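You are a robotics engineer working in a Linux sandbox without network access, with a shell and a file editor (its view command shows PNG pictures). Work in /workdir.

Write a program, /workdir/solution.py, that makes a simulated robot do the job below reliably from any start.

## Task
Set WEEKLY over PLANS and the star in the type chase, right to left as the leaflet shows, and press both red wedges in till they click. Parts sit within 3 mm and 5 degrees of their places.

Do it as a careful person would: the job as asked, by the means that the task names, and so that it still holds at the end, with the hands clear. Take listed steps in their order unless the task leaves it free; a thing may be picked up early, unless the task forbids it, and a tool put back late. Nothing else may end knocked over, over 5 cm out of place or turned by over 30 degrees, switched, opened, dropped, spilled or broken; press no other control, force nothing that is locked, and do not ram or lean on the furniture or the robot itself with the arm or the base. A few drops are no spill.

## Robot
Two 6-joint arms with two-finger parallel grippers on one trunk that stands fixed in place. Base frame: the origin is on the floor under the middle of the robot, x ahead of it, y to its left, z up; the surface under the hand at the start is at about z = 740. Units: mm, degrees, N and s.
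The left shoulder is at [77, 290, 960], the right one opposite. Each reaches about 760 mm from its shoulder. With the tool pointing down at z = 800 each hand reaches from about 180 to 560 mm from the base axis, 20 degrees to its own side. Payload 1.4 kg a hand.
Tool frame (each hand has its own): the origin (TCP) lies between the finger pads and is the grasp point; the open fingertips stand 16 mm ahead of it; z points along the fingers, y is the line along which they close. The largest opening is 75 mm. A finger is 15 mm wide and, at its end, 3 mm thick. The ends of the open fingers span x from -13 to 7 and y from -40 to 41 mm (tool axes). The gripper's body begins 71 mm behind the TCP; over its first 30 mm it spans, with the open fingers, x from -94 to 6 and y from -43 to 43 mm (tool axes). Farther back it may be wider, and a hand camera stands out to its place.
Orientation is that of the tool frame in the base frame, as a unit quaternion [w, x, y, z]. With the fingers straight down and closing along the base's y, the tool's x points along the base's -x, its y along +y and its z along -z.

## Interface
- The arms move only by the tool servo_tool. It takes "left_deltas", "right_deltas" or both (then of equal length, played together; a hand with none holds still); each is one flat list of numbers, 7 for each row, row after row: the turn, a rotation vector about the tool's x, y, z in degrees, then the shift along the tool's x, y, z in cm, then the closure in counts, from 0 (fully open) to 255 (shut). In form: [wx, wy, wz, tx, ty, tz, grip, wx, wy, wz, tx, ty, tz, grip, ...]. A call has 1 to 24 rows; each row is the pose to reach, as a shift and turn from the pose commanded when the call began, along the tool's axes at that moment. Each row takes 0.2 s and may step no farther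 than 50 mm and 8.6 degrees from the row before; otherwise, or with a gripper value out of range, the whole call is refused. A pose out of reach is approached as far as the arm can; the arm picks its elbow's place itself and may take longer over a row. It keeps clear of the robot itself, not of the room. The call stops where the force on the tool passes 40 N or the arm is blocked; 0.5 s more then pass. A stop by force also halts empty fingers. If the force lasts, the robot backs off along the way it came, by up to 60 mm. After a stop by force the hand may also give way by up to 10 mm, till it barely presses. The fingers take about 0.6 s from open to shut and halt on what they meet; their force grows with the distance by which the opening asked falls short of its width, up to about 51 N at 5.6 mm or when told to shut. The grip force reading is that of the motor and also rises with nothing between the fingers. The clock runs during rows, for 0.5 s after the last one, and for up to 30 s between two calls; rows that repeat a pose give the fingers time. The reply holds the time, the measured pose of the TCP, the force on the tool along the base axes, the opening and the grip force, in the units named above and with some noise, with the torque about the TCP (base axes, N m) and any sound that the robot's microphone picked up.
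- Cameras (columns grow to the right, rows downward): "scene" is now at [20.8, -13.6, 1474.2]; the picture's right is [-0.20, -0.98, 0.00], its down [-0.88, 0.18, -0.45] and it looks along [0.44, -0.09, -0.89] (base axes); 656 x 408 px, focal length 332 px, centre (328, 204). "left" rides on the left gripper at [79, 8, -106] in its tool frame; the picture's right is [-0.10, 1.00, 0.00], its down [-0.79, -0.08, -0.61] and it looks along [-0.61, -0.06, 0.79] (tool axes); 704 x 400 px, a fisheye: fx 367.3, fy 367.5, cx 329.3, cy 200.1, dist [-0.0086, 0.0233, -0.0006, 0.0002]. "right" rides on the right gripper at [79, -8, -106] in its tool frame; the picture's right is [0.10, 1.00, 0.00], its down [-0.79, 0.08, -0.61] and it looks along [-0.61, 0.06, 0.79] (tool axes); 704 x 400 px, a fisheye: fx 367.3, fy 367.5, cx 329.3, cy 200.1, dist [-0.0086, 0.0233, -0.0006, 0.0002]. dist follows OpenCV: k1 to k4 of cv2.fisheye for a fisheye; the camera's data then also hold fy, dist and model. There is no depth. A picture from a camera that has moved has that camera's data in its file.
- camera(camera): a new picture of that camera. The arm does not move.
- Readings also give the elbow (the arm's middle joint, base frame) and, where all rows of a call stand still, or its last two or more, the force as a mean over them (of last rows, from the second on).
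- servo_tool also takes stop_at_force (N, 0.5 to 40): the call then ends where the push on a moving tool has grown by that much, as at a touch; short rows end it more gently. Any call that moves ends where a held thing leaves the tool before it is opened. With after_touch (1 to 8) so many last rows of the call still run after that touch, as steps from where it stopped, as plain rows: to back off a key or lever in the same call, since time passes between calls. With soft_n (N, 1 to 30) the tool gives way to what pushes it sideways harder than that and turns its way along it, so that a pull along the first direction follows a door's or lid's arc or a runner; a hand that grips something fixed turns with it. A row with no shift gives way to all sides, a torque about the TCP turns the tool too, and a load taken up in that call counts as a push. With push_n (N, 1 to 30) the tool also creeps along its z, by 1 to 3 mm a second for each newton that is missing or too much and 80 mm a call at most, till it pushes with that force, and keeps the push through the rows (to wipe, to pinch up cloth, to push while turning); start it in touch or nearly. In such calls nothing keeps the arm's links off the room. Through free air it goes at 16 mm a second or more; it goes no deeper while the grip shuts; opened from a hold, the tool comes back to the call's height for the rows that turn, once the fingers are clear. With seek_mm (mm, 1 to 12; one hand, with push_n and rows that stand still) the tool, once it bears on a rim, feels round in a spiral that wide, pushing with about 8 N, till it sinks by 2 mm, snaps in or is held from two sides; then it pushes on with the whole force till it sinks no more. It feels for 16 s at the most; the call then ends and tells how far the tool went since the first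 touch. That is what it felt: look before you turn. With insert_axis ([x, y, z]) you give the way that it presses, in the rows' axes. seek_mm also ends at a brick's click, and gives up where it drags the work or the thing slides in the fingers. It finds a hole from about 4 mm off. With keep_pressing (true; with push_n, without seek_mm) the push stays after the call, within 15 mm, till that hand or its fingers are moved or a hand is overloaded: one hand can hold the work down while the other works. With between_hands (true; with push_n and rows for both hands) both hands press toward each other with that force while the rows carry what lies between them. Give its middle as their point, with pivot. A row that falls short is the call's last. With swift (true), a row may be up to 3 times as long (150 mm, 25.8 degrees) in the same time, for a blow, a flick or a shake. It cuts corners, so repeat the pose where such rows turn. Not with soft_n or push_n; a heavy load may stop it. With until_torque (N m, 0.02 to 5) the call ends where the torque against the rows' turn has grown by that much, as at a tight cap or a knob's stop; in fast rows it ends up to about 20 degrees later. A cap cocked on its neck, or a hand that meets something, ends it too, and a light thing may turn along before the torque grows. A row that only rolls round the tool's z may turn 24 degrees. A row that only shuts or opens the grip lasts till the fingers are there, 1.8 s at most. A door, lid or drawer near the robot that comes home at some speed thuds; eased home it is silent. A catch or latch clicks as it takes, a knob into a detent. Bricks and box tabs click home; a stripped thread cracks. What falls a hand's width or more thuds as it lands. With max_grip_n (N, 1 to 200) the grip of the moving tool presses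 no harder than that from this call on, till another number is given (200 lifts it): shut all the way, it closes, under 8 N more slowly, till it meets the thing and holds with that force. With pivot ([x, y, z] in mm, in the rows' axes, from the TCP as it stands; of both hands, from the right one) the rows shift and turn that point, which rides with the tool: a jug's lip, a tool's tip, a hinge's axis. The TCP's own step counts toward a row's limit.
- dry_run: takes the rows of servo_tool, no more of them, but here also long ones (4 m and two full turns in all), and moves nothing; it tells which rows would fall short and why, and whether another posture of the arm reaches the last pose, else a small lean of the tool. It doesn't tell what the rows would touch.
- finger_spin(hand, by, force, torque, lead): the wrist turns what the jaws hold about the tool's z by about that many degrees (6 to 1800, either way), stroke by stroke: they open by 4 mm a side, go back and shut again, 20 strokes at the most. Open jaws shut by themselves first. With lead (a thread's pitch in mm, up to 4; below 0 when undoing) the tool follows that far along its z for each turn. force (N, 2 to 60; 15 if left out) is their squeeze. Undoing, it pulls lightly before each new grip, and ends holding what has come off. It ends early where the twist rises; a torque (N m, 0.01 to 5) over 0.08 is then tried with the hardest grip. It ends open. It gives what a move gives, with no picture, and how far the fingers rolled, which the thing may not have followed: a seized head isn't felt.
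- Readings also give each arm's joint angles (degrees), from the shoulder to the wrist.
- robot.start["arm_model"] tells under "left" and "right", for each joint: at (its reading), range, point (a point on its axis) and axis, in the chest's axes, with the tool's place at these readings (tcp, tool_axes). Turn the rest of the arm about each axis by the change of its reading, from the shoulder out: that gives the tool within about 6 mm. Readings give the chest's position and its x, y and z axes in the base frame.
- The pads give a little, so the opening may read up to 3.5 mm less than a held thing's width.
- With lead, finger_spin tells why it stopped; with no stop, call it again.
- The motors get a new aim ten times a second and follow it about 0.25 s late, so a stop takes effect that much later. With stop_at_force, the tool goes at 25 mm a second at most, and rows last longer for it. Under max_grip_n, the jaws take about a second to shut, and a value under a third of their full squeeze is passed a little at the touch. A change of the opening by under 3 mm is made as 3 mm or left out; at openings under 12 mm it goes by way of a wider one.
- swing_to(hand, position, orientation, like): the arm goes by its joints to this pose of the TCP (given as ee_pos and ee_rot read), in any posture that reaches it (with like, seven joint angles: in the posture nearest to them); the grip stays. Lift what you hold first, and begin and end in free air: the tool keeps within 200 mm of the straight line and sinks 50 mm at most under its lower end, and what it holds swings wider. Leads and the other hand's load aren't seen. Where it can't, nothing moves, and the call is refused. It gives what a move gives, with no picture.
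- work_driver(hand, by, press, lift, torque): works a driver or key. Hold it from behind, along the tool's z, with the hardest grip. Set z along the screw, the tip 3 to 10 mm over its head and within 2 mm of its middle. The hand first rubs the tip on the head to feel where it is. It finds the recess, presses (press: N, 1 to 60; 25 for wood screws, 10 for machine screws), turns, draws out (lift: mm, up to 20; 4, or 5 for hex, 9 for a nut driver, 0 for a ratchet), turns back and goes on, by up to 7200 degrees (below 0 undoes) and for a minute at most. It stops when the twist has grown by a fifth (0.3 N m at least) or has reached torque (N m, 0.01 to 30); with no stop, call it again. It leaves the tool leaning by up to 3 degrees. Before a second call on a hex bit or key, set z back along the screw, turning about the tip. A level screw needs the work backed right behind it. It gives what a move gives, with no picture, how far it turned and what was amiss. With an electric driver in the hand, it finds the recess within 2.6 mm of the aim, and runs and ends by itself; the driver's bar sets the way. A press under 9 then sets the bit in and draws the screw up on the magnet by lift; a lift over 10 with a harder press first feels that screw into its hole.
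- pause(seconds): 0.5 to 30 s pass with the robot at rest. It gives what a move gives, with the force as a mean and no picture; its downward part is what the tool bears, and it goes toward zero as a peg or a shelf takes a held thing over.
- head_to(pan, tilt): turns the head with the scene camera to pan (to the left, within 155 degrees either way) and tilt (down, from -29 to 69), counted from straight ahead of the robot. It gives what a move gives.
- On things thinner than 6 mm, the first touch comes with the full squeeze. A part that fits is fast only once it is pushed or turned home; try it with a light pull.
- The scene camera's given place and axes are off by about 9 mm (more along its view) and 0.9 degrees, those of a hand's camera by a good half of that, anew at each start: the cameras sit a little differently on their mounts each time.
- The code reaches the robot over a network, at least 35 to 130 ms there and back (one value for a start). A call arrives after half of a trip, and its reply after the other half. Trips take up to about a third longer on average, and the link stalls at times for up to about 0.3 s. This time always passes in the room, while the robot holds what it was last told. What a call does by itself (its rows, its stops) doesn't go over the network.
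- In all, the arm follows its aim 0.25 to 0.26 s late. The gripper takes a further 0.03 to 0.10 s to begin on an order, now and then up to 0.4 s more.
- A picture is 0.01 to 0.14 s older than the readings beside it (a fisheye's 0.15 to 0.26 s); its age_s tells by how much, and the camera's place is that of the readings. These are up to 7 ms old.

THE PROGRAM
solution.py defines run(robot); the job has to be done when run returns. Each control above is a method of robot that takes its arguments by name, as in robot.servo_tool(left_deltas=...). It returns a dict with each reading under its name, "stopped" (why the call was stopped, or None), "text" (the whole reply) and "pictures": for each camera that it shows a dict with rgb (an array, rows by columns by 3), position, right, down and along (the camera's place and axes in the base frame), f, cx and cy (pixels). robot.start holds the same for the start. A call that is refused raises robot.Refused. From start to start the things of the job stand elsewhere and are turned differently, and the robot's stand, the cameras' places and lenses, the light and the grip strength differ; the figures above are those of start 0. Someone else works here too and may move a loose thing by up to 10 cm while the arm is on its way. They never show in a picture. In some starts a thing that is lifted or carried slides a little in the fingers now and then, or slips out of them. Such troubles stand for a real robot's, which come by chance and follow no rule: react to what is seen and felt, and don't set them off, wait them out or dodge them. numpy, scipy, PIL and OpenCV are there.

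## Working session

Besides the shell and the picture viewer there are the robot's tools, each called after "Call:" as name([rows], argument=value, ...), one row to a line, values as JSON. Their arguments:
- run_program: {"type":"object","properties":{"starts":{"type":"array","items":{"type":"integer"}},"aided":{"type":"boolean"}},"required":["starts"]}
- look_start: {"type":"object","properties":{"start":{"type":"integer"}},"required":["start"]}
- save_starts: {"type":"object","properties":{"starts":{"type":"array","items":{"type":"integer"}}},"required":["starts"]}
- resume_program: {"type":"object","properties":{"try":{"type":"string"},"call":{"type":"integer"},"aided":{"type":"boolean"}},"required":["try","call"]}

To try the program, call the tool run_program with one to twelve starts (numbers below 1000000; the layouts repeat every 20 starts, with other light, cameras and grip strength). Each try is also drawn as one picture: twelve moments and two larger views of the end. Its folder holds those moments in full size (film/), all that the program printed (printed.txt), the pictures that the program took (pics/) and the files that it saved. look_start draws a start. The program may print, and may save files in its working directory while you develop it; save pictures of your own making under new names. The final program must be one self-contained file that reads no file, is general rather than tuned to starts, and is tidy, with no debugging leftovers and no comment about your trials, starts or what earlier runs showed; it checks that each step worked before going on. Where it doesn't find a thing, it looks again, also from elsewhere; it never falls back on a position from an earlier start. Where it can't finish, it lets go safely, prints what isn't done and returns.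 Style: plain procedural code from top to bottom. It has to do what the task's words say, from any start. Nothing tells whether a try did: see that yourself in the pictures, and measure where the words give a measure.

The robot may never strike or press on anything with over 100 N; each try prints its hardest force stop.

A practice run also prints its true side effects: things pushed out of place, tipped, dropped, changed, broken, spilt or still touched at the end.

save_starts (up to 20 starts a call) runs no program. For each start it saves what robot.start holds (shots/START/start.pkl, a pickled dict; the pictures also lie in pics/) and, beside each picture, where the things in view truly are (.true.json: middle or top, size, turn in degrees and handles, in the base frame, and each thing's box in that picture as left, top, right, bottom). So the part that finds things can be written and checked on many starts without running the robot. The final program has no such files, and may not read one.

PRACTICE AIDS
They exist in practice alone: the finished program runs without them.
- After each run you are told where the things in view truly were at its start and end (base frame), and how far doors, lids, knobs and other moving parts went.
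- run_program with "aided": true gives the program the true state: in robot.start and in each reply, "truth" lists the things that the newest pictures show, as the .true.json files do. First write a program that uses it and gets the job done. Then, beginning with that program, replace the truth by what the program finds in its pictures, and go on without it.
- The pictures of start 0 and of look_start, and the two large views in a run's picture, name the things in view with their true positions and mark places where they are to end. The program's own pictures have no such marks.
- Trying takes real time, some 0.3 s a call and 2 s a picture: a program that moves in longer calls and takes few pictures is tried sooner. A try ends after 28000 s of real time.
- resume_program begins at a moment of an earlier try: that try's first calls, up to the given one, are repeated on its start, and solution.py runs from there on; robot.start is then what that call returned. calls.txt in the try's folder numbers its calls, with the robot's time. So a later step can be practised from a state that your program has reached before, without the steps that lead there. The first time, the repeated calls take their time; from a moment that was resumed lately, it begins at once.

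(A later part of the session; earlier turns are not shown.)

```bash
cd /workdir; cat src/p1.py
```

```text
"""Sets WEEKLY over PLANS and the star in the type chase and locks both lines with the red wedges.

Lengths are in mm and angles in degrees; a pose is a 4 x 4 matrix. The arms' readings are some degrees off, so
each arm is first calibrated against the chase, and every grip and every setting is aimed from a fresh picture.
"""
import itertools
import re
from types import SimpleNamespace

import cv2
import numpy as np
from numpy.linalg import inv, norm
from scipy.ndimage import median_filter, minimum_filter1d
from scipy.optimize import least_squares
from scipy.spatial.transform import Rotation

S = SimpleNamespace()  # the robot and all that is known about the room; filled in by start_up


# ---------------------------------------------------------------- poses

def shift(x, y, z):
    m = np.eye(4)
    m[:3, 3] = x, y, z
    return m


def turn(axis, degrees):
    c, s = np.cos(np.radians(degrees)), np.sin(np.radians(degrees))
    i, j = (axis + 1) % 3, (axis + 2) % 3
    m = np.eye(4)
    m[i, i], m[i, j], m[j, i], m[j, j] = c, -s, s, c
    return m


def pose(v):
    """The pose given by a rotation vector and a shift."""
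    m = shift(*v[3:6])
    m[:3, :3] = cv2.Rodrigues(np.radians(v[:3]).astype(float))[0]
    return m


def twist(m):
    """The rotation vector and the shift of a pose."""
    return np.r_[Rotation.from_matrix(m[:3, :3]).as_rotvec(degrees=True), m[:3, 3]]


def place(m, points):
    return np.asarray(points, float) @ m[:3, :3].T + m[:3, 3]


def raised(m, height):
    return shift(0, 0, height) @ m


def apart(a, b):
    """The level distance between two poses."""
    return norm(a[:2, 3] - b[:2, 3])


def unit(v):
    return v / (norm(v, axis=-1, keepdims=True) + 1e-9)


# ---------------------------------------------------------------- the arms' geometry

SIDE = {'left': 1, 'right': -1}
DOWN = np.diag([-1., 1, -1, 1])
JOINT_LOW = np.array([-100, -50, -62, -170, -60, -113])
JOINT_HIGH = np.array([100, 100, 78, -10, 60, 113])
PLAY = np.array([-.38, -.08, 0, -.1, -.15, -.1])  # a link trails its motor by this share of the motor's own lag
# Balls that cover the hand (tool x, y, z, radius) and the box that covers the robot's own front.
HAND_BALLS = np.array([[0, 0, 0, 44], [79, 0, -106, 5], [-60, 0, -85, 62], [-44, 0, -166, 87],
                       [0, 40, -70, 37], [0, -40, -70, 37]])
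BODY_LOW, BODY_HIGH = np.array([-200, -429, 789]), np.array([142, 429, 934])
HAND_CORNERS = np.array([(0, 0, 16)] + [corner for y in (-1, 1) for corner in (
    (-94, 43 * y, -71), (6, 50 * y, -65), (-94, 43 * y, -200), (104, 22 * y, -88))])


def shoulder(hand):
    return shift(60, 300 * SIDE[hand], 960)


def forward(hand, q):
    """The tool's pose as it is read at the joint angles q."""
    return (shoulder(hand) @ turn(2, q[0]) @ shift(20, 0, 0) @ turn(1, q[1]) @ shift(0, 0, 264) @ turn(1, q[2])
            @ shift(245, 0, 60) @ turn(1, q[3]) @ shift(0, 0, -74) @ turn(0, q[4]) @ turn(2, q[5])
            @ shift(-44, 0, -166.3) @ DOWN)


def inverse(hand, m):
    """The joint angles at which the tool is read at pose m; beyond reach the arm is stretched toward it."""
    wrist = inv(shoulder(hand)) @ m @ DOWN @ shift(44, 0, 166.3)
    swing = np.degrees(np.arctan2(wrist[1, 3], wrist[0, 3]))
    w = turn(2, -swing) @ wrist
    pitch = np.arctan2(w[0, 2], w[2, 2])
    out, up = w[0, 3] - 20 + 74 * np.sin(pitch), w[2, 3] + 74 * np.cos(pitch)
    forearm = np.hypot(245, 60)
    bend = np.arccos(np.clip((out ** 2 + up ** 2 - 264 ** 2 - forearm ** 2) / (2 * 264 * forearm), -1, 1))
    lift = np.arctan2(out, up) - np.arctan2(forearm * np.sin(bend), 264 + forearm * np.cos(bend))
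    elbow = bend - np.arctan2(245, 60)
    return np.r_[swing, np.degrees([lift, elbow, pitch - lift - elbow, np.arcsin(np.clip(-w[1, 2], -1, 1)),
                                    np.arctan2(w[1, 0], w[1, 1])])]


def base_error(hand, error):
    return shoulder(hand) @ pose(error[6:12]) @ inv(shoulder(hand))


def true_tool(hand, q, error):
    """Where the tool truly is, given the joints' offsets and the error of the arm's base."""
    return base_error(hand, error) @ forward(hand, q + error[:6])


def joints_for(hand, m):
    """The readings at which the tool is truly at pose m."""
    arm = S.arms[hand]
    return inverse(hand, arm.base_inverse @ m) - arm.error[:6]


def strain(hand, m):
    """How awkward a pose of the tool is: 0 is easy, infinite is out of reach or too near the robot or the table."""
    q = joints_for(hand, m)
    spare = np.minimum(q - JOINT_LOW, JOINT_HIGH - q)
    if spare.min() < 0:
        return np.inf
    corners = place(m, HAND_CORNERS)
    balls = place(forward(hand, q), HAND_BALLS[:, :3])
    room = (norm(balls - np.clip(balls, BODY_LOW, BODY_HIGH), axis=1) - HAND_BALLS[:, 3]).min()
    if room < 7 or corners[1:, 2].min() < TABLE + 16:
        return np.inf
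    too_far = (corners[:, 0] - np.interp(corners[:, 1], MAP_Y, S.back) - LEAFLET_LEAN * (corners[:, 2] - TABLE)).max()
    return ((np.maximum(0, 1 - spare / [10, 10, 25, 8, 10, 8]) ** 2).sum() * 3 + max(0, 1 - room / 25) * 3
            + max(0, TABLE + 45 - corners[1:, 2].min()) / 12 + max(0, too_far + 12) ** 2 / 50)


# ---------------------------------------------------------------- moving the arms

FRICTION = np.array([.34, 1.4, .8, .72, .72, .72])  # how far a joint trails its command
SAG = np.array([0, -.15, -.2, 0, 0, 0])
STIFFNESS = np.array([1400, 1400, 1400, 175, 175, 175])  # N mm for each degree that a joint is off its command


def read_pose(reply, hand):
    w, x, y, z = reply[hand + '_ee_rot']
    m = shift(*reply[hand + '_ee_pos'])
    m[:3, :3] = Rotation.from_quat([x, y, z, w]).as_matrix()
    return m


def listen(reply):
    """Keeps count of the wedges that are locked: one snaps as it takes and pops as it comes free."""
    for sound in re.findall(r'\b(snap|pop)\b', reply['text']):
        S.locked = max(0, S.locked + (1 if sound == 'snap' else -1))


def take_readings(reply):
    for hand, arm in S.arms.items():
        arm.q = inverse(hand, read_pose(reply, hand))
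        arm.width = reply[hand + '_width']
    S.reply = reply
    listen(reply)


def link_angles(hand):
    arm = S.arms[hand]
    return arm.q + PLAY * np.clip(arm.aim - arm.q, -1, 1)


def tool(hand):
    return true_tool(hand, link_angles(hand), S.arms[hand].error)


def send(hand, aims, **options):
    """Commands the joint angles one after the other, in as many rows and calls as they need."""
    arm = S.arms[hand]
    steps = []
    for a, b in zip([arm.aim] + aims, aims):
        step = twist(inv(forward(hand, a)) @ forward(hand, b))
        count = 1 + int(max(norm(step[:3]) / 8.2, norm(step[3:]) / 47))
        steps += [a + (b - a) * (i + 1) / count for i in range(count)]
    for first in range(0, len(steps), 20):
        origin, rows = inv(forward(hand, arm.aim)), []
        for aim in steps[first:first + 20]:
            v = twist(origin @ forward(hand, aim))
            rows += [*v[:3].tolist(), *(v[3:] / 10).tolist(), arm.grip]
        reply = S.robot.servo_tool(**{hand + '_deltas': rows}, **options)
        take_readings(reply)
        arm.aim, arm.still = aim, len(steps) > 2 and np.allclose(steps[-3], aim)
        if reply['stopped'] or any('out of reach' in key for key in reply):
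            arm.aim, arm.lost, arm.stopped_at = arm.q, True, tool(hand)
            return False
    return True


def drive(hand, path, hold=2, start=None, leans=None):
    """Takes the joints along a path; each command leads its joint by what friction holds it back."""
    arm = S.arms[hand]
    last = link_angles(hand) if start is None else start
    lead, aims = np.clip(arm.aim - SAG - arm.q, -FRICTION, FRICTION) * .5, []
    for q, lean in zip(path, leans or itertools.repeat(0)):
        moving = abs(q - last) > .04
        lead = np.where(moving, FRICTION * np.sign(q - last), lead)
        last = np.where(moving, q, last)
        aims.append(np.clip(q - PLAY * np.clip(lead + lean, -1, 1) + lead + lean + SAG, JOINT_LOW - 4, JOINT_HIGH + 4))
    return send(hand, aims + aims[-1:] * hold)


def glide(hand, goals, step=10., hold=2, start=None):
    """Moves the tool in straight lines through the goals, by about step mm a row."""
    last, path = tool(hand) if start is None else start, []
    for goal in goals:
        v = twist(inv(last) @ goal)
        count = 1 + int(max(norm(v[:3]) / 4, norm(v[3:]) / step))
        path += [joints_for(hand, last @ pose(v * (i + 1) / count)) for i in range(count)]
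        last = goal
    return drive(hand, path, hold, None if start is None else joints_for(hand, start))


def bear(hand, stages, point, rows=3):
    """Takes the tool from the first stage (pose, force) through the others, pushing at a point (tool axes)."""
    error, path, leans = S.arms[hand].error, [], []
    for (a, first), (b, second) in zip(stages, stages[1:]):
        for t in np.arange(1, rows + 1) / rows:
            q = joints_for(hand, a @ pose(twist(inv(a) @ b) * t))
            levers = np.array([place(true_tool(hand, q + e, error), point) for e in np.eye(6) * .1])
            levers = (levers - place(true_tool(hand, q, error), point)) / np.radians(.1)
            path.append(q)
            leans.append(levers @ (first + (second - first) * t) / STIFFNESS)
    return drive(hand, path, 2, joints_for(hand, stages[0][0]), leans)


def travel(hand, goal):
    """Takes the tool to a pose above the work by its joints, keeping it at its height and off the robot."""
    arm = S.arms[hand]
    here = tool(hand)
    a, b = link_angles(hand), joints_for(hand, goal)
    count = 3 + int(max(abs(b - a).max() / 6, norm(goal[:3, 3] - here[:3, 3]) / 35))
    path = []
    for t in (1 - np.cos(np.linspace(0, np.pi, count + 1)[1:])) / 2:
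        m = true_tool(hand, a + (b - a) * t, arm.error)
        m[2, 3] = here[2, 3] + (goal[2, 3] - here[2, 3]) * t
        for dx, dz in sorted(itertools.product(range(0, 90, 10), range(0, 50, 10)), key=sum):
            if t > .999 or strain(hand, shift(dx, 0, dz) @ m) < np.inf:
                m = shift(dx, 0, dz) @ m
                break
        path.append(joints_for(hand, m))
    drive(hand, path, hold=3)
    if arm.lost or abs(arm.aim - arm.q).max() > 3.2:
        find_command(hand)
        drive(hand, [link_angles(hand) + (b - link_angles(hand)) * t for t in (.3, .7, 1)], hold=3)


def find_command(hand):
    """After a stop the commanded pose is unknown; this sets it to where the tool is."""
    arm = S.arms[hand]
    here = read_pose(S.reply, hand)
    try:
        take_readings(S.robot.swing_to(hand=hand, position=S.reply[hand + '_ee_pos'],
                                       orientation=S.reply[hand + '_ee_rot'], like=S.reply[hand + '_joint angles']))
        arm.aim, arm.lost = inverse(hand, here), False
    except S.robot.Refused:
        pass


def settle(hand, goal, within, tries=5):
    """Corrects the tool's pose till it is within the given errors: turn, then x, y and z of the tool."""
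    arm, within, urge = S.arms[hand], np.r_[2., 2., within], np.zeros(6)
    for _ in range(tries):
        q, back = link_angles(hand), inv(tool(hand))
        miss = twist(back @ goal) / within
        if (abs(miss) < 1).all():
            return
        rates = np.stack([twist(back @ true_tool(hand, q + .1 * e, arm.error)) / .1 / within for e in np.eye(6)], 1)
        options = []
        for chosen in list(itertools.product((0, 1), repeat=6))[1:]:  # each joint that moves brings its own scatter
            change = np.linalg.lstsq(rates * chosen, miss, rcond=None)[0]
            options.append((norm(rates @ change - miss) ** 2 + (.2 * norm(rates * chosen)) ** 2, change))
        change = min(options, key=lambda option: option[0])[1]
        urge = np.where(urge * change > 1e-6, urge, 0)
        drive(hand, [q + change], leans=[urge])
        note('settle', miss * within, change, link_angles(hand) - q, arm.aim - arm.q) if _ >= 2 else 0
        urge = np.where((link_angles(hand) - q) * change < .3 * change ** 2, np.clip(urge + change / 2, -.6, .6), 0)


def grip_count(width):
    return int(round(255 * (1 - width / 75)))


def open_to(hand, width, rows=2):
    arm = S.arms[hand]
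    arm.grip = grip_count(width)
    send(hand, [arm.aim] * rows)
```

```bash
cd /workdir; cat src/p6.py
```

```text
# ---------------------------------------------------------------- taking a part and putting it down

def holding(hand, name, grip):
    return -3.5 < S.arms[hand].width - size_between(name, grip) < 2


def relax(hand):
    """Takes the push off the hand."""
    glide(hand, [tool(hand)])


def withdraw(hand):
    here = tool(hand)
    glide(hand, [raised(here, 16), raised(here, max(ABOVE, CLEAR - here[2, 3]))], 8, hold=3)


def let_go(hand, opening):
    relax(hand)
    open_to(hand, opening, 3)
    withdraw(hand)


def sight_again(view, part, expected):
    """The part as this view shows it, if it is still about where it was expected."""
    if part.name != WEDGE and upright(expected):
        found = read_letter(view, expected[:3, 3])
        if found and found.name == 'N' and found.pose[:2, 0] @ expected[:2, 0] < 0:
            found.pose = found.pose @ turn(2, 180)
    else:
        found = best(fit_part(view, part.name, shift(x, y, 0) @ expected)
                     for x, y in itertools.product((0, -3, 3, -6, 6), repeat=2))
    if found and found.name == part.name and found.share > .28:
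        found = fit_part(view, part.name, found.pose, (1, 1, 5, 4, 4, 2.5), (3, 2, 2))
        change = twist(inv(expected) @ found.pose)
        note('sight', found.share, change, truth_of(part.name, found.pose))
        if norm(change[:3]) < 12 and norm(change[3:]) < 12:
            return found.pose


def pick(move):
    """Takes the part as planned and lifts it; where it is not as it was seen, looks for it anew."""
    hand, part, grip, arm = move.hand, move.part, move.grip, S.arms[move.hand]
    size = size_between(part.name, grip)
    arm.grip = grip_count(size + 24)
    go(hand, raised(move.pose @ grip, ABOVE))
    view = look(hand)
    m = sight_again(view, part, move.pose)
    take_stock(view)
    S.trail = move.pose[:2, 3]
    S.parts = [other for other in S.parts if apart(other.pose, move.pose if m is None else m) > 14]
    if m is None:
        note('not there')
        return False
    cost, opening = opening_for(m @ grip, size, obstacles())
    if cost > move.cost + 8 or strain(hand, m @ grip) == np.inf:
        part.pose = m
        S.parts.append(part)
        note('crowded', cost)
        return False
    arm.grip = grip_count(opening)
    glide(hand, [raised(m @ grip, 17)])
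    settle(hand, raised(m @ grip, 17), (1.5, 2, (opening - size) / 8, 3))
    if glide(hand, [m @ grip], 6):
        settle(hand, m @ grip, (1.2, 1.5, 1.3, 1.5), 3)
    miss = twist(inv(m @ grip) @ tool(hand))
    note('down', miss)
    if arm.lost or norm(miss[3:]) > 4.5:
        let_go(hand, opening)
        return False
    open_to(hand, 0, 3)
    miss = twist(inv(m @ grip) @ tool(hand))
    move.grip = grip @ shift(miss[3], 0, miss[5]) @ turn(1, miss[1])
    note('grip', arm.width, miss)
    if not holding(hand, part.name, grip):
        let_go(hand, max(opening, arm.width + 8))
        return False
    arm.stopped_at = None
    return True


def carry(hand, name, grip, goal):
    """Takes the held part to the goal; returns whether it is still held as it was."""
    arm = S.arms[hand]
    go(hand, goal @ grip)
    if holding(hand, name, grip):
        return True
    S.trail = (tool(hand) if arm.stopped_at is None else arm.stopped_at)[:2, 3]
    note('dropped', arm.width, S.trail, truth_of(name, tool(hand)))
    if arm.width > 5:
        put_down_anywhere(hand, name)
    return False


def grip_seen(view, name, grip):
    """The grip on an upright part as the view shows it; the part may have slid in the fingers."""
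    held = view.tool @ inv(grip)
    if name == WEDGE:  # all that shows of it is where the red ends
        red = np.clip(colour_ratios(cv2.GaussianBlur(view.rgb, (0, 0), .7))[1], .3, .9)
        red = SimpleNamespace(**{**vars(view), 'light': np.dstack([red] * 3)})
        fits = [fit([red], shift(*view.tool[:3, 0] * x) @ held, lambda _, eye: silhouette(solid(WEDGE), eye, BRIGHT),
                    (.2, .5, .2, 2, .5, .2), (5, 3, 2, 2)) for x in (0, -3, 3, -6, 6, -9, 9)]
    else:
        fits = [fit_part(view, name, held, (.3, 1.5, .3, .8, .3, .8), (3, 2, 2), axes=view.tool)]
        fits += [fit_part(view, name, view.tool @ pose([0, pitch, 0, x, 0, z]) @ inv(grip), (.3, 4, .3, 2, .3, 2),
                          (4, 3, 2, 2), axes=view.tool)
                 for pitch, x, z in itertools.product((-10, 0, 10), (-3, 0, 3), (-2, 2, 6))]
    found = max(fits, key=lambda f: f.share + .1 * (f is fits[0]))
    note('inhand', fits[0].share, twist(inv(held) @ fits[0].pose), found.share, twist(inv(held) @ found.pose), truth_of(name, held))
    return inv(found.pose) @ view.tool if found.share > .25 else grip


def expect(name, m):
    """Notes a part that should now lie about there, unless a view has already shown what it is."""
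    near = [part for part in S.parts if apart(part.pose, m) < 22]
    if all(part.name == BLANK for part in near):
        S.parts = [part for part in S.parts if apart(part.pose, m) >= 22]
        S.parts.append(SimpleNamespace(name=name, pose=near[0].pose if near else m, sure=False, score=0, distance=1e3))
    S.trail = m[:2, 3]


def lay_down(hand, name, goal, rest, opening):
    """Lowers the tool to the goal and lets go, unless something is in the way there."""
    glide(hand, [raised(goal, 8)])
    glide(hand, [raised(goal, -3.5)], 4)
    note('put', twist(inv(goal) @ tool(hand)))
    if tool(hand)[2, 3] > goal[2, 3] + 11:
        expect(BLANK, rest)
        return False
    let_go(hand, opening)
    take_stock(look(hand))
    expect(name, rest)
    return True


def put_down_anywhere(hand, name):
    """Puts down what the hand holds, however it is held, at a free spot."""
    for _ in range(3):
        rise(hand)
        here, boxes = tool(hand), obstacles()
        options = [(shift(x, y, z + 26) @ turn(2, yaw) @ shift(*-here[:3, 3]) @ here, shift(x, y, z + 12))
                   for x, y, z in free_spots() for yaw in range(0, 360, 30)]
        costs = [handling(hand, goal, 26, boxes) + apart(goal, here) / 200 for goal, _ in options]
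        if min(costs, default=np.inf) < np.inf:
            goal, rest = options[int(np.argmin(costs))]
            go(hand, raised(goal, ABOVE + 12))
            if lay_down(hand, name, goal, rest, min(75, S.arms[hand].width + 18)):
                return
    raise RuntimeError('there is no room to put a part down')


def put_down(move):
    hand, name = move.hand, move.part.name
    if carry(hand, name, move.grip, raised(move.let_go, ABOVE + 12)):
        if not lay_down(hand, name, move.let_go @ move.grip, move.rest, size_between(name, move.grip) + 14):
            put_down_anywhere(hand, name)


# ---------------------------------------------------------------- setting a part

def follow_chase(view, held=()):
    """Brings the chase's pose up to date with a view from close by."""
    fits = [fit_chase(view, S.chase @ shift(x, y, 0), (.3, .3, 1.5, 4, 4, 1.5), (6, 4, 3, 2), held)
            for x, y in ((0, 0), (-4, -3), (-4, 3), (4, -3), (4, 3))]
    found = max(filter(None, fits), key=lambda f: f.points, default=None)
    if found:
        note('chase', found.share, found.points, twist(inv(S.chase) @ found.pose), found.spread[3:])
        S.chase = found.pose
        view.extra = getattr(view, 'extra', []) + [('chase', S.chase)]
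    return found is not None


def view_chase(hand, name=None, grip=None, roll=0):
    """A view of the whole chase, past what the hand holds; the chase is looked for if it is not where it was."""
    for attempt in range(3):
        goal = viewpoint(hand, S.chase[:3, 3], 240, roll, 12 - 12 * attempt, 20)
        if goal is not None:
            go(hand, goal)
            view = look(hand)
            if name:
                view.hidden = hidden_by(view, [(name, view.tool @ inv(grip))])
            if follow_chase(view):
                return view
            found = search_chase(view, S.chase[:2, 3], 130)
            if found:
                S.chase = found.pose
                return view
        spot_chase()
    raise RuntimeError('the chase was lost from sight')


def place_in_line(name, line, index):
    """Where the part is to go in the chase's frame: against the letter before it; a wedge in the middle of its gap."""
    m = slot(name, line, index)
    behind = min(0, S.set[line, index - 1][1][0, 3] - slot(LINES[line][index - 1], line, index - 1)[0, 3]) if index else 0
    return shift(behind / 2 if name == WEDGE else behind, 0, 0) @ m


def lower_in(hand, name, grip, target, side):
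    """Dips one edge of the held part into the channel, lays it against the wall and rights it, pushing down.

    Returns the last stage (pose, force) if the part is then down on the channel's floor.
    """
    half = half_size(name)

    def stage(across, height, tilt, against=0, down=0, yaw=0, gap=-.5 if name == WEDGE else 7):
        edge = target @ shift(-gap, side * (half[1] + across), CHANNEL_DEPTH - half[2] + height) @ turn(2, yaw)
        return (edge @ turn(0, -side * tilt) @ shift(0, -side * half[1], half[2]) @ grip,
                target[:3, :3] @ [0, side * against, -down])

    def offset():
        return (inv(target) @ tool(hand) @ inv(grip))[:3, 3]

    above, beside = (stage(-4, height, 9, gap=7)[0] for height in (19, 5))  # well clear of the letter before it
    over, dipped, seated = stage(-4, 4, 9), stage(-4, -3, 9, 0, 3.5), stage(0, -10, 0, 0, 5)
    glide(hand, [above])
    settle(hand, above, (2, 2.5, 2.5, 2.5), 2)
    if not glide(hand, [beside], 5) or tool(hand)[2, 3] > beside[2, 3] + 5:
        note('blocked', twist(inv(beside) @ tool(hand)))
        return None
    if name == WEDGE:
        glide(hand, [over[0]], 3)
    settle(hand, over[0], (.7, 1.8, 1.5, 2.5), 3)
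    note('over', twist(inv(over[0]) @ tool(hand)))
    if not bear(hand, [over, dipped], foot_of(grip), 4) or offset()[2] > 16:
        return None
    on_rim = offset()[2]
    note('dip', twist(inv(target) @ tool(hand) @ inv(grip)), S.reply[hand + '_ft_force'])
    laying = [dipped, stage(0, -3.5, 9, 6.5, 2.2), stage(0, -5, 5, 6, 3), stage(0, -10, 1, 3, 5)]
    rocking = [seated] + [stage(0, -10, 0, against, 6, yaw)
                          for against, yaw in ((1, 2.5), (1, -2.5), (-2, -2.5), (-2, 2.5))]
    for stages, depth in (laying, 2.5), (rocking, 4.5):
        moved = bear(hand, stages + [seated], foot_of(grip))
        note('home' if stages is laying else 'wiggled', twist(inv(target) @ tool(hand) @ inv(grip)), on_rim - offset()[2], S.reply[hand + '_ft_force'])
        if not moved or abs(offset()[1]) > 5:
            return None
        if offset()[2] < max(depth, on_rim - 6.5):
            return seated


def foot_of(grip):
    """The point, in the tool's axes, at which a held part bears on the channel."""
    return place(inv(grip), [0, 0, -6])


def press_home(hand, grip, last):
    """Presses the held wedge down, harder and harder, till it clicks, and lets go of it without pulling."""
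    locked, down = S.locked, -S.chase[:3, 2]
    for _ in range(3):
        for force in 12, 17, 22, 27, 32, 36:
            stage = last[0], down * force
            moved, last = bear(hand, [last, stage], foot_of(grip)), stage
            note('press', force, twist(inv(last[0]) @ tool(hand)), S.reply[hand + '_ft_force'])
            if S.locked > locked or not moved:
                break
        if S.locked <= locked:
            return False
        stage = last[0], down * 7
        _, last = bear(hand, [last, stage], foot_of(grip)), stage
        open_to(hand, 40, 3)
        note('opened', twist(inv(last[0]) @ tool(hand)), S.reply[hand + '_ft_force'])
        if S.locked > locked:
            withdraw(hand)
            return True
        open_to(hand, 0, 3)
    return False


def set_in(move, line, index):
    """Sets the held part in its place; returns whether it was let go there."""
    hand, name, grip, side = move.hand, move.part.name, move.grip, None
    for attempt in range(3):
        if attempt and index and not confirm(view_chase(hand, name, grip), line, index - 1, name, grip):
            break
        if not carry(hand, name, grip, raised(S.chase @ shift(-4, 0, 0) @ place_in_line(name, line, index), ABOVE)):
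            return False
        view = look(hand)
        grip = grip_seen(view, name, grip)
        view.extra = [(name, view.tool @ inv(grip))]
        if not follow_chase(view, [(name, view.tool @ inv(grip))]):
            view_chase(hand, name, grip)
            continue
        target = S.chase @ place_in_line(name, line, index)
        if strain(hand, target @ grip) + crowding(target @ grip, 24, obstacles()) == np.inf:
            note('bad grip', twist(grip))
            break
        side = min((line, -line), key=lambda s: strain(hand, target @ turn(0, -s * 9) @ grip) + 3 * (s == side))
        last = lower_in(hand, name, grip, target, side)
        S.trail = target[:2, 3]
        if last and name != WEDGE:
            home = S.chase @ slot(name, line, index) @ grip
            bear(hand, [last] + [(home, S.chase[:3, :3] @ [push, 0, -1.5]) for push in (3, 6)], foot_of(grip))
            note('slide', twist(inv(home @ inv(grip)) @ tool(hand) @ inv(grip)), S.reply[hand + '_ft_force'])
            let_go(hand, 40)
            return True
        if last and press_home(hand, grip, last):
            return True
        relax(hand)
        withdraw(hand)
    put_down_anywhere(hand, name)
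    return False


def seen_in_place(view, name, line, index):
    """The part's pose in the chase's frame, if the view shows it down in its channel and near its place."""
    home = slot(name, line, index)
    others = [(other, S.chase @ m) for key, (other, m) in S.set.items() if key != (line, index)]
    covers = [(other, m) for other, m in others
              if norm(m[:3, 3] - view.camera[:3, 3]) < norm((S.chase @ home)[:3, 3] - view.camera[:3, 3])]
    seated = best(fit_part(view, name, S.chase @ shift(x, 0, 0) @ home, (1, 1, 1, 3, .5, .6), (4, 3, 2, 2), covers,
                           S.chase) for x in (2, 0, -2, -5))
    free = best(fit_part(view, name, shift(0, 0, z) @ seated.pose, (5, 5, 5, 3, 3, 3), (5, 3, 2, 2), covers, S.chase)
                for z in (0, 4, 9))
    note('RESULT', name, seated.share, twist(inv(S.chase @ home) @ seated.pose), free.share, twist(inv(S.chase @ home) @ free.pose), truth_in_chase(name, home))
    view.extra = getattr(view, 'extra', []) + [(name, seated.pose)]
    off, m = twist(inv(S.chase @ home) @ free.pose), inv(S.chase) @ seated.pose
    askew = free.share > seated.share + .15 and (norm(off[:3]) > 8 or norm(off[4:]) > 5)
    if seated.share > .28 and not askew and m[0, 3] > home[0, 3] - (4 if name == WEDGE else 2.8 if index == 5 else 7):
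        return m


def confirm(view, line, index, *held):
    """Checks a part that has been set, if need be in a second view; one that is amiss counts as loose again."""
    name = S.set[line, index][0]
    m = seen_in_place(view, name, line, index)
    if m is None:
        view = view_chase(view.hand, *held, roll=45)
        m = seen_in_place(view, name, line, index)
    if m is None:
        del S.set[line, index]
        S.trail = (S.chase @ slot(name, line, index))[:2, 3]
        take_stock(view)
    else:
        S.set[line, index] = name, m
    return m is not None


# ---------------------------------------------------------------- the job

PLACES = ([(name, line, index) for line, letters in LINES.items() for index, name in enumerate(letters)]
          + [(WEDGE, line, len(letters)) for line, letters in LINES.items()])


def loose(name):
    return [part for part in S.parts if part.name == name]


def all_found():
    names = [name for name, _, _ in PLACES]
    return all(len(loose(name)) >= names.count(name) for name in names)


def find(name):
    """The loose parts of that name whose poses are known; they are looked for where there are none."""
    centre = (400, 0) if S.trail is None else S.trail
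    for radius in (0, 1e3) if S.trail is None else (0, 70, 160, 1e3):
        if radius:
            survey(lambda: loose(name), centre, radius)
        blanks = loose(BLANK) if name != WEDGE and (radius > 70 or S.trail is None) else []
        blanks = sorted(blanks, key=lambda part: norm(part.pose[:2, 3] - centre) * (S.trail is not None) - part.score)
        for part in loose(name) + [part for part in blanks if norm(part.pose[:2, 3] - centre) < (radius or 1e3)]:
            if not any(other.sure for other in loose(name)) and any(part is other for other in S.parts):
                inspect(part, name)
        sure = [part for part in loose(name) if part.sure]
        if sure:
            return sure
    return []


def advance(name, line, index):
    """Makes one move toward having a part in its place."""
    parts = find(name) or find(name)
    if not parts:
        raise RuntimeError(f'the {name} is not to be found')
    move = plan(parts, S.chase @ slot(name, line, index))
    if move is None:
        note('no move', name, len(parts))
        S.trail = parts[0].pose[:2, 3]
        S.parts = [other for other in S.parts if all(apart(other.pose, part.pose) > 60 for part in parts)]
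        return
    note('=====', name, move.hand, move.cost, twist(move.pose), 'lean', np.degrees(np.arccos(-(move.pose @ move.grip)[2, 2])), None if move.rest is None else twist(move.let_go))
    if not pick(move):
        return
    if move.rest is not None:
        put_down(move)
    elif set_in(move, line, index):
        S.set[line, index] = name, slot(name, line, index)
        if name != WEDGE:
            view = look(move.hand)
            confirm(view if follow_chase(view) else view_chase(move.hand), line, index)


def open_places():
    return [(name, line, index) for name, line, index in PLACES if (line, index) not in S.set]


def hand_at_work():
    return min(SIDE, key=lambda hand: S.arms[hand].parked)


def set_all():
    """Fills the places in their order; before a line is locked, its letters are checked once more."""
    moves, last = [], None
    while open_places():
        name, line, index = current = open_places()[0]
        if current != last:
            snap(name.replace('*', 'star') + str(line * 10 + line * index))
            S.trail, last = None, current
            if name == WEDGE:
                view = view_chase(hand_at_work())
                for i in range(index):
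                    confirm(view, line, i)
                continue
        moves.append(current)
        if moves.count(current) > 18:
            raise RuntimeError(f'the {name} of {LINES[line]} could not be set')
        advance(name, line, index)


def doubtful_places():
    """The places in which neither of two views shows the right part."""
    places = PLACES
    for roll in 0, 45:
        if places:
            view = view_chase(hand_at_work(), roll=roll)
            places = [(name, line, index) for name, line, index in places
                      if seen_in_place(view, name, line, index) is None]
    return places


def clear_hands():
    """Puts down whatever a hand still holds and takes both hands away."""
    for hand, arm in S.arms.items():
        try:
            if arm.grip == grip_count(0) and arm.width > 5:
                put_down_anywhere(hand, BLANK)
            park(hand)
        except (RuntimeError, S.robot.Refused) as error:
            print(f'The {hand} hand could not be cleared: {error}.')


def run(robot):
    try:
        start_up(robot)
        survey(all_found)
        set_all()
        amiss = doubtful_places()
    except Exception as error:
        note('GAVE UP', traceback.format_exc())
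        print(f'Stopped: {error}.')
        amiss = open_places()
    clear_hands()
    for name, line, _ in amiss:
        print(f'Not done: the {name} of {LINES[line]} is not seen in its place.')
    if S.locked < len(LINES):
        print(f'Not done: {S.locked} of the {len(LINES)} wedges are locked.')
    elif not amiss:
        print('Both lines are set and locked.')
```

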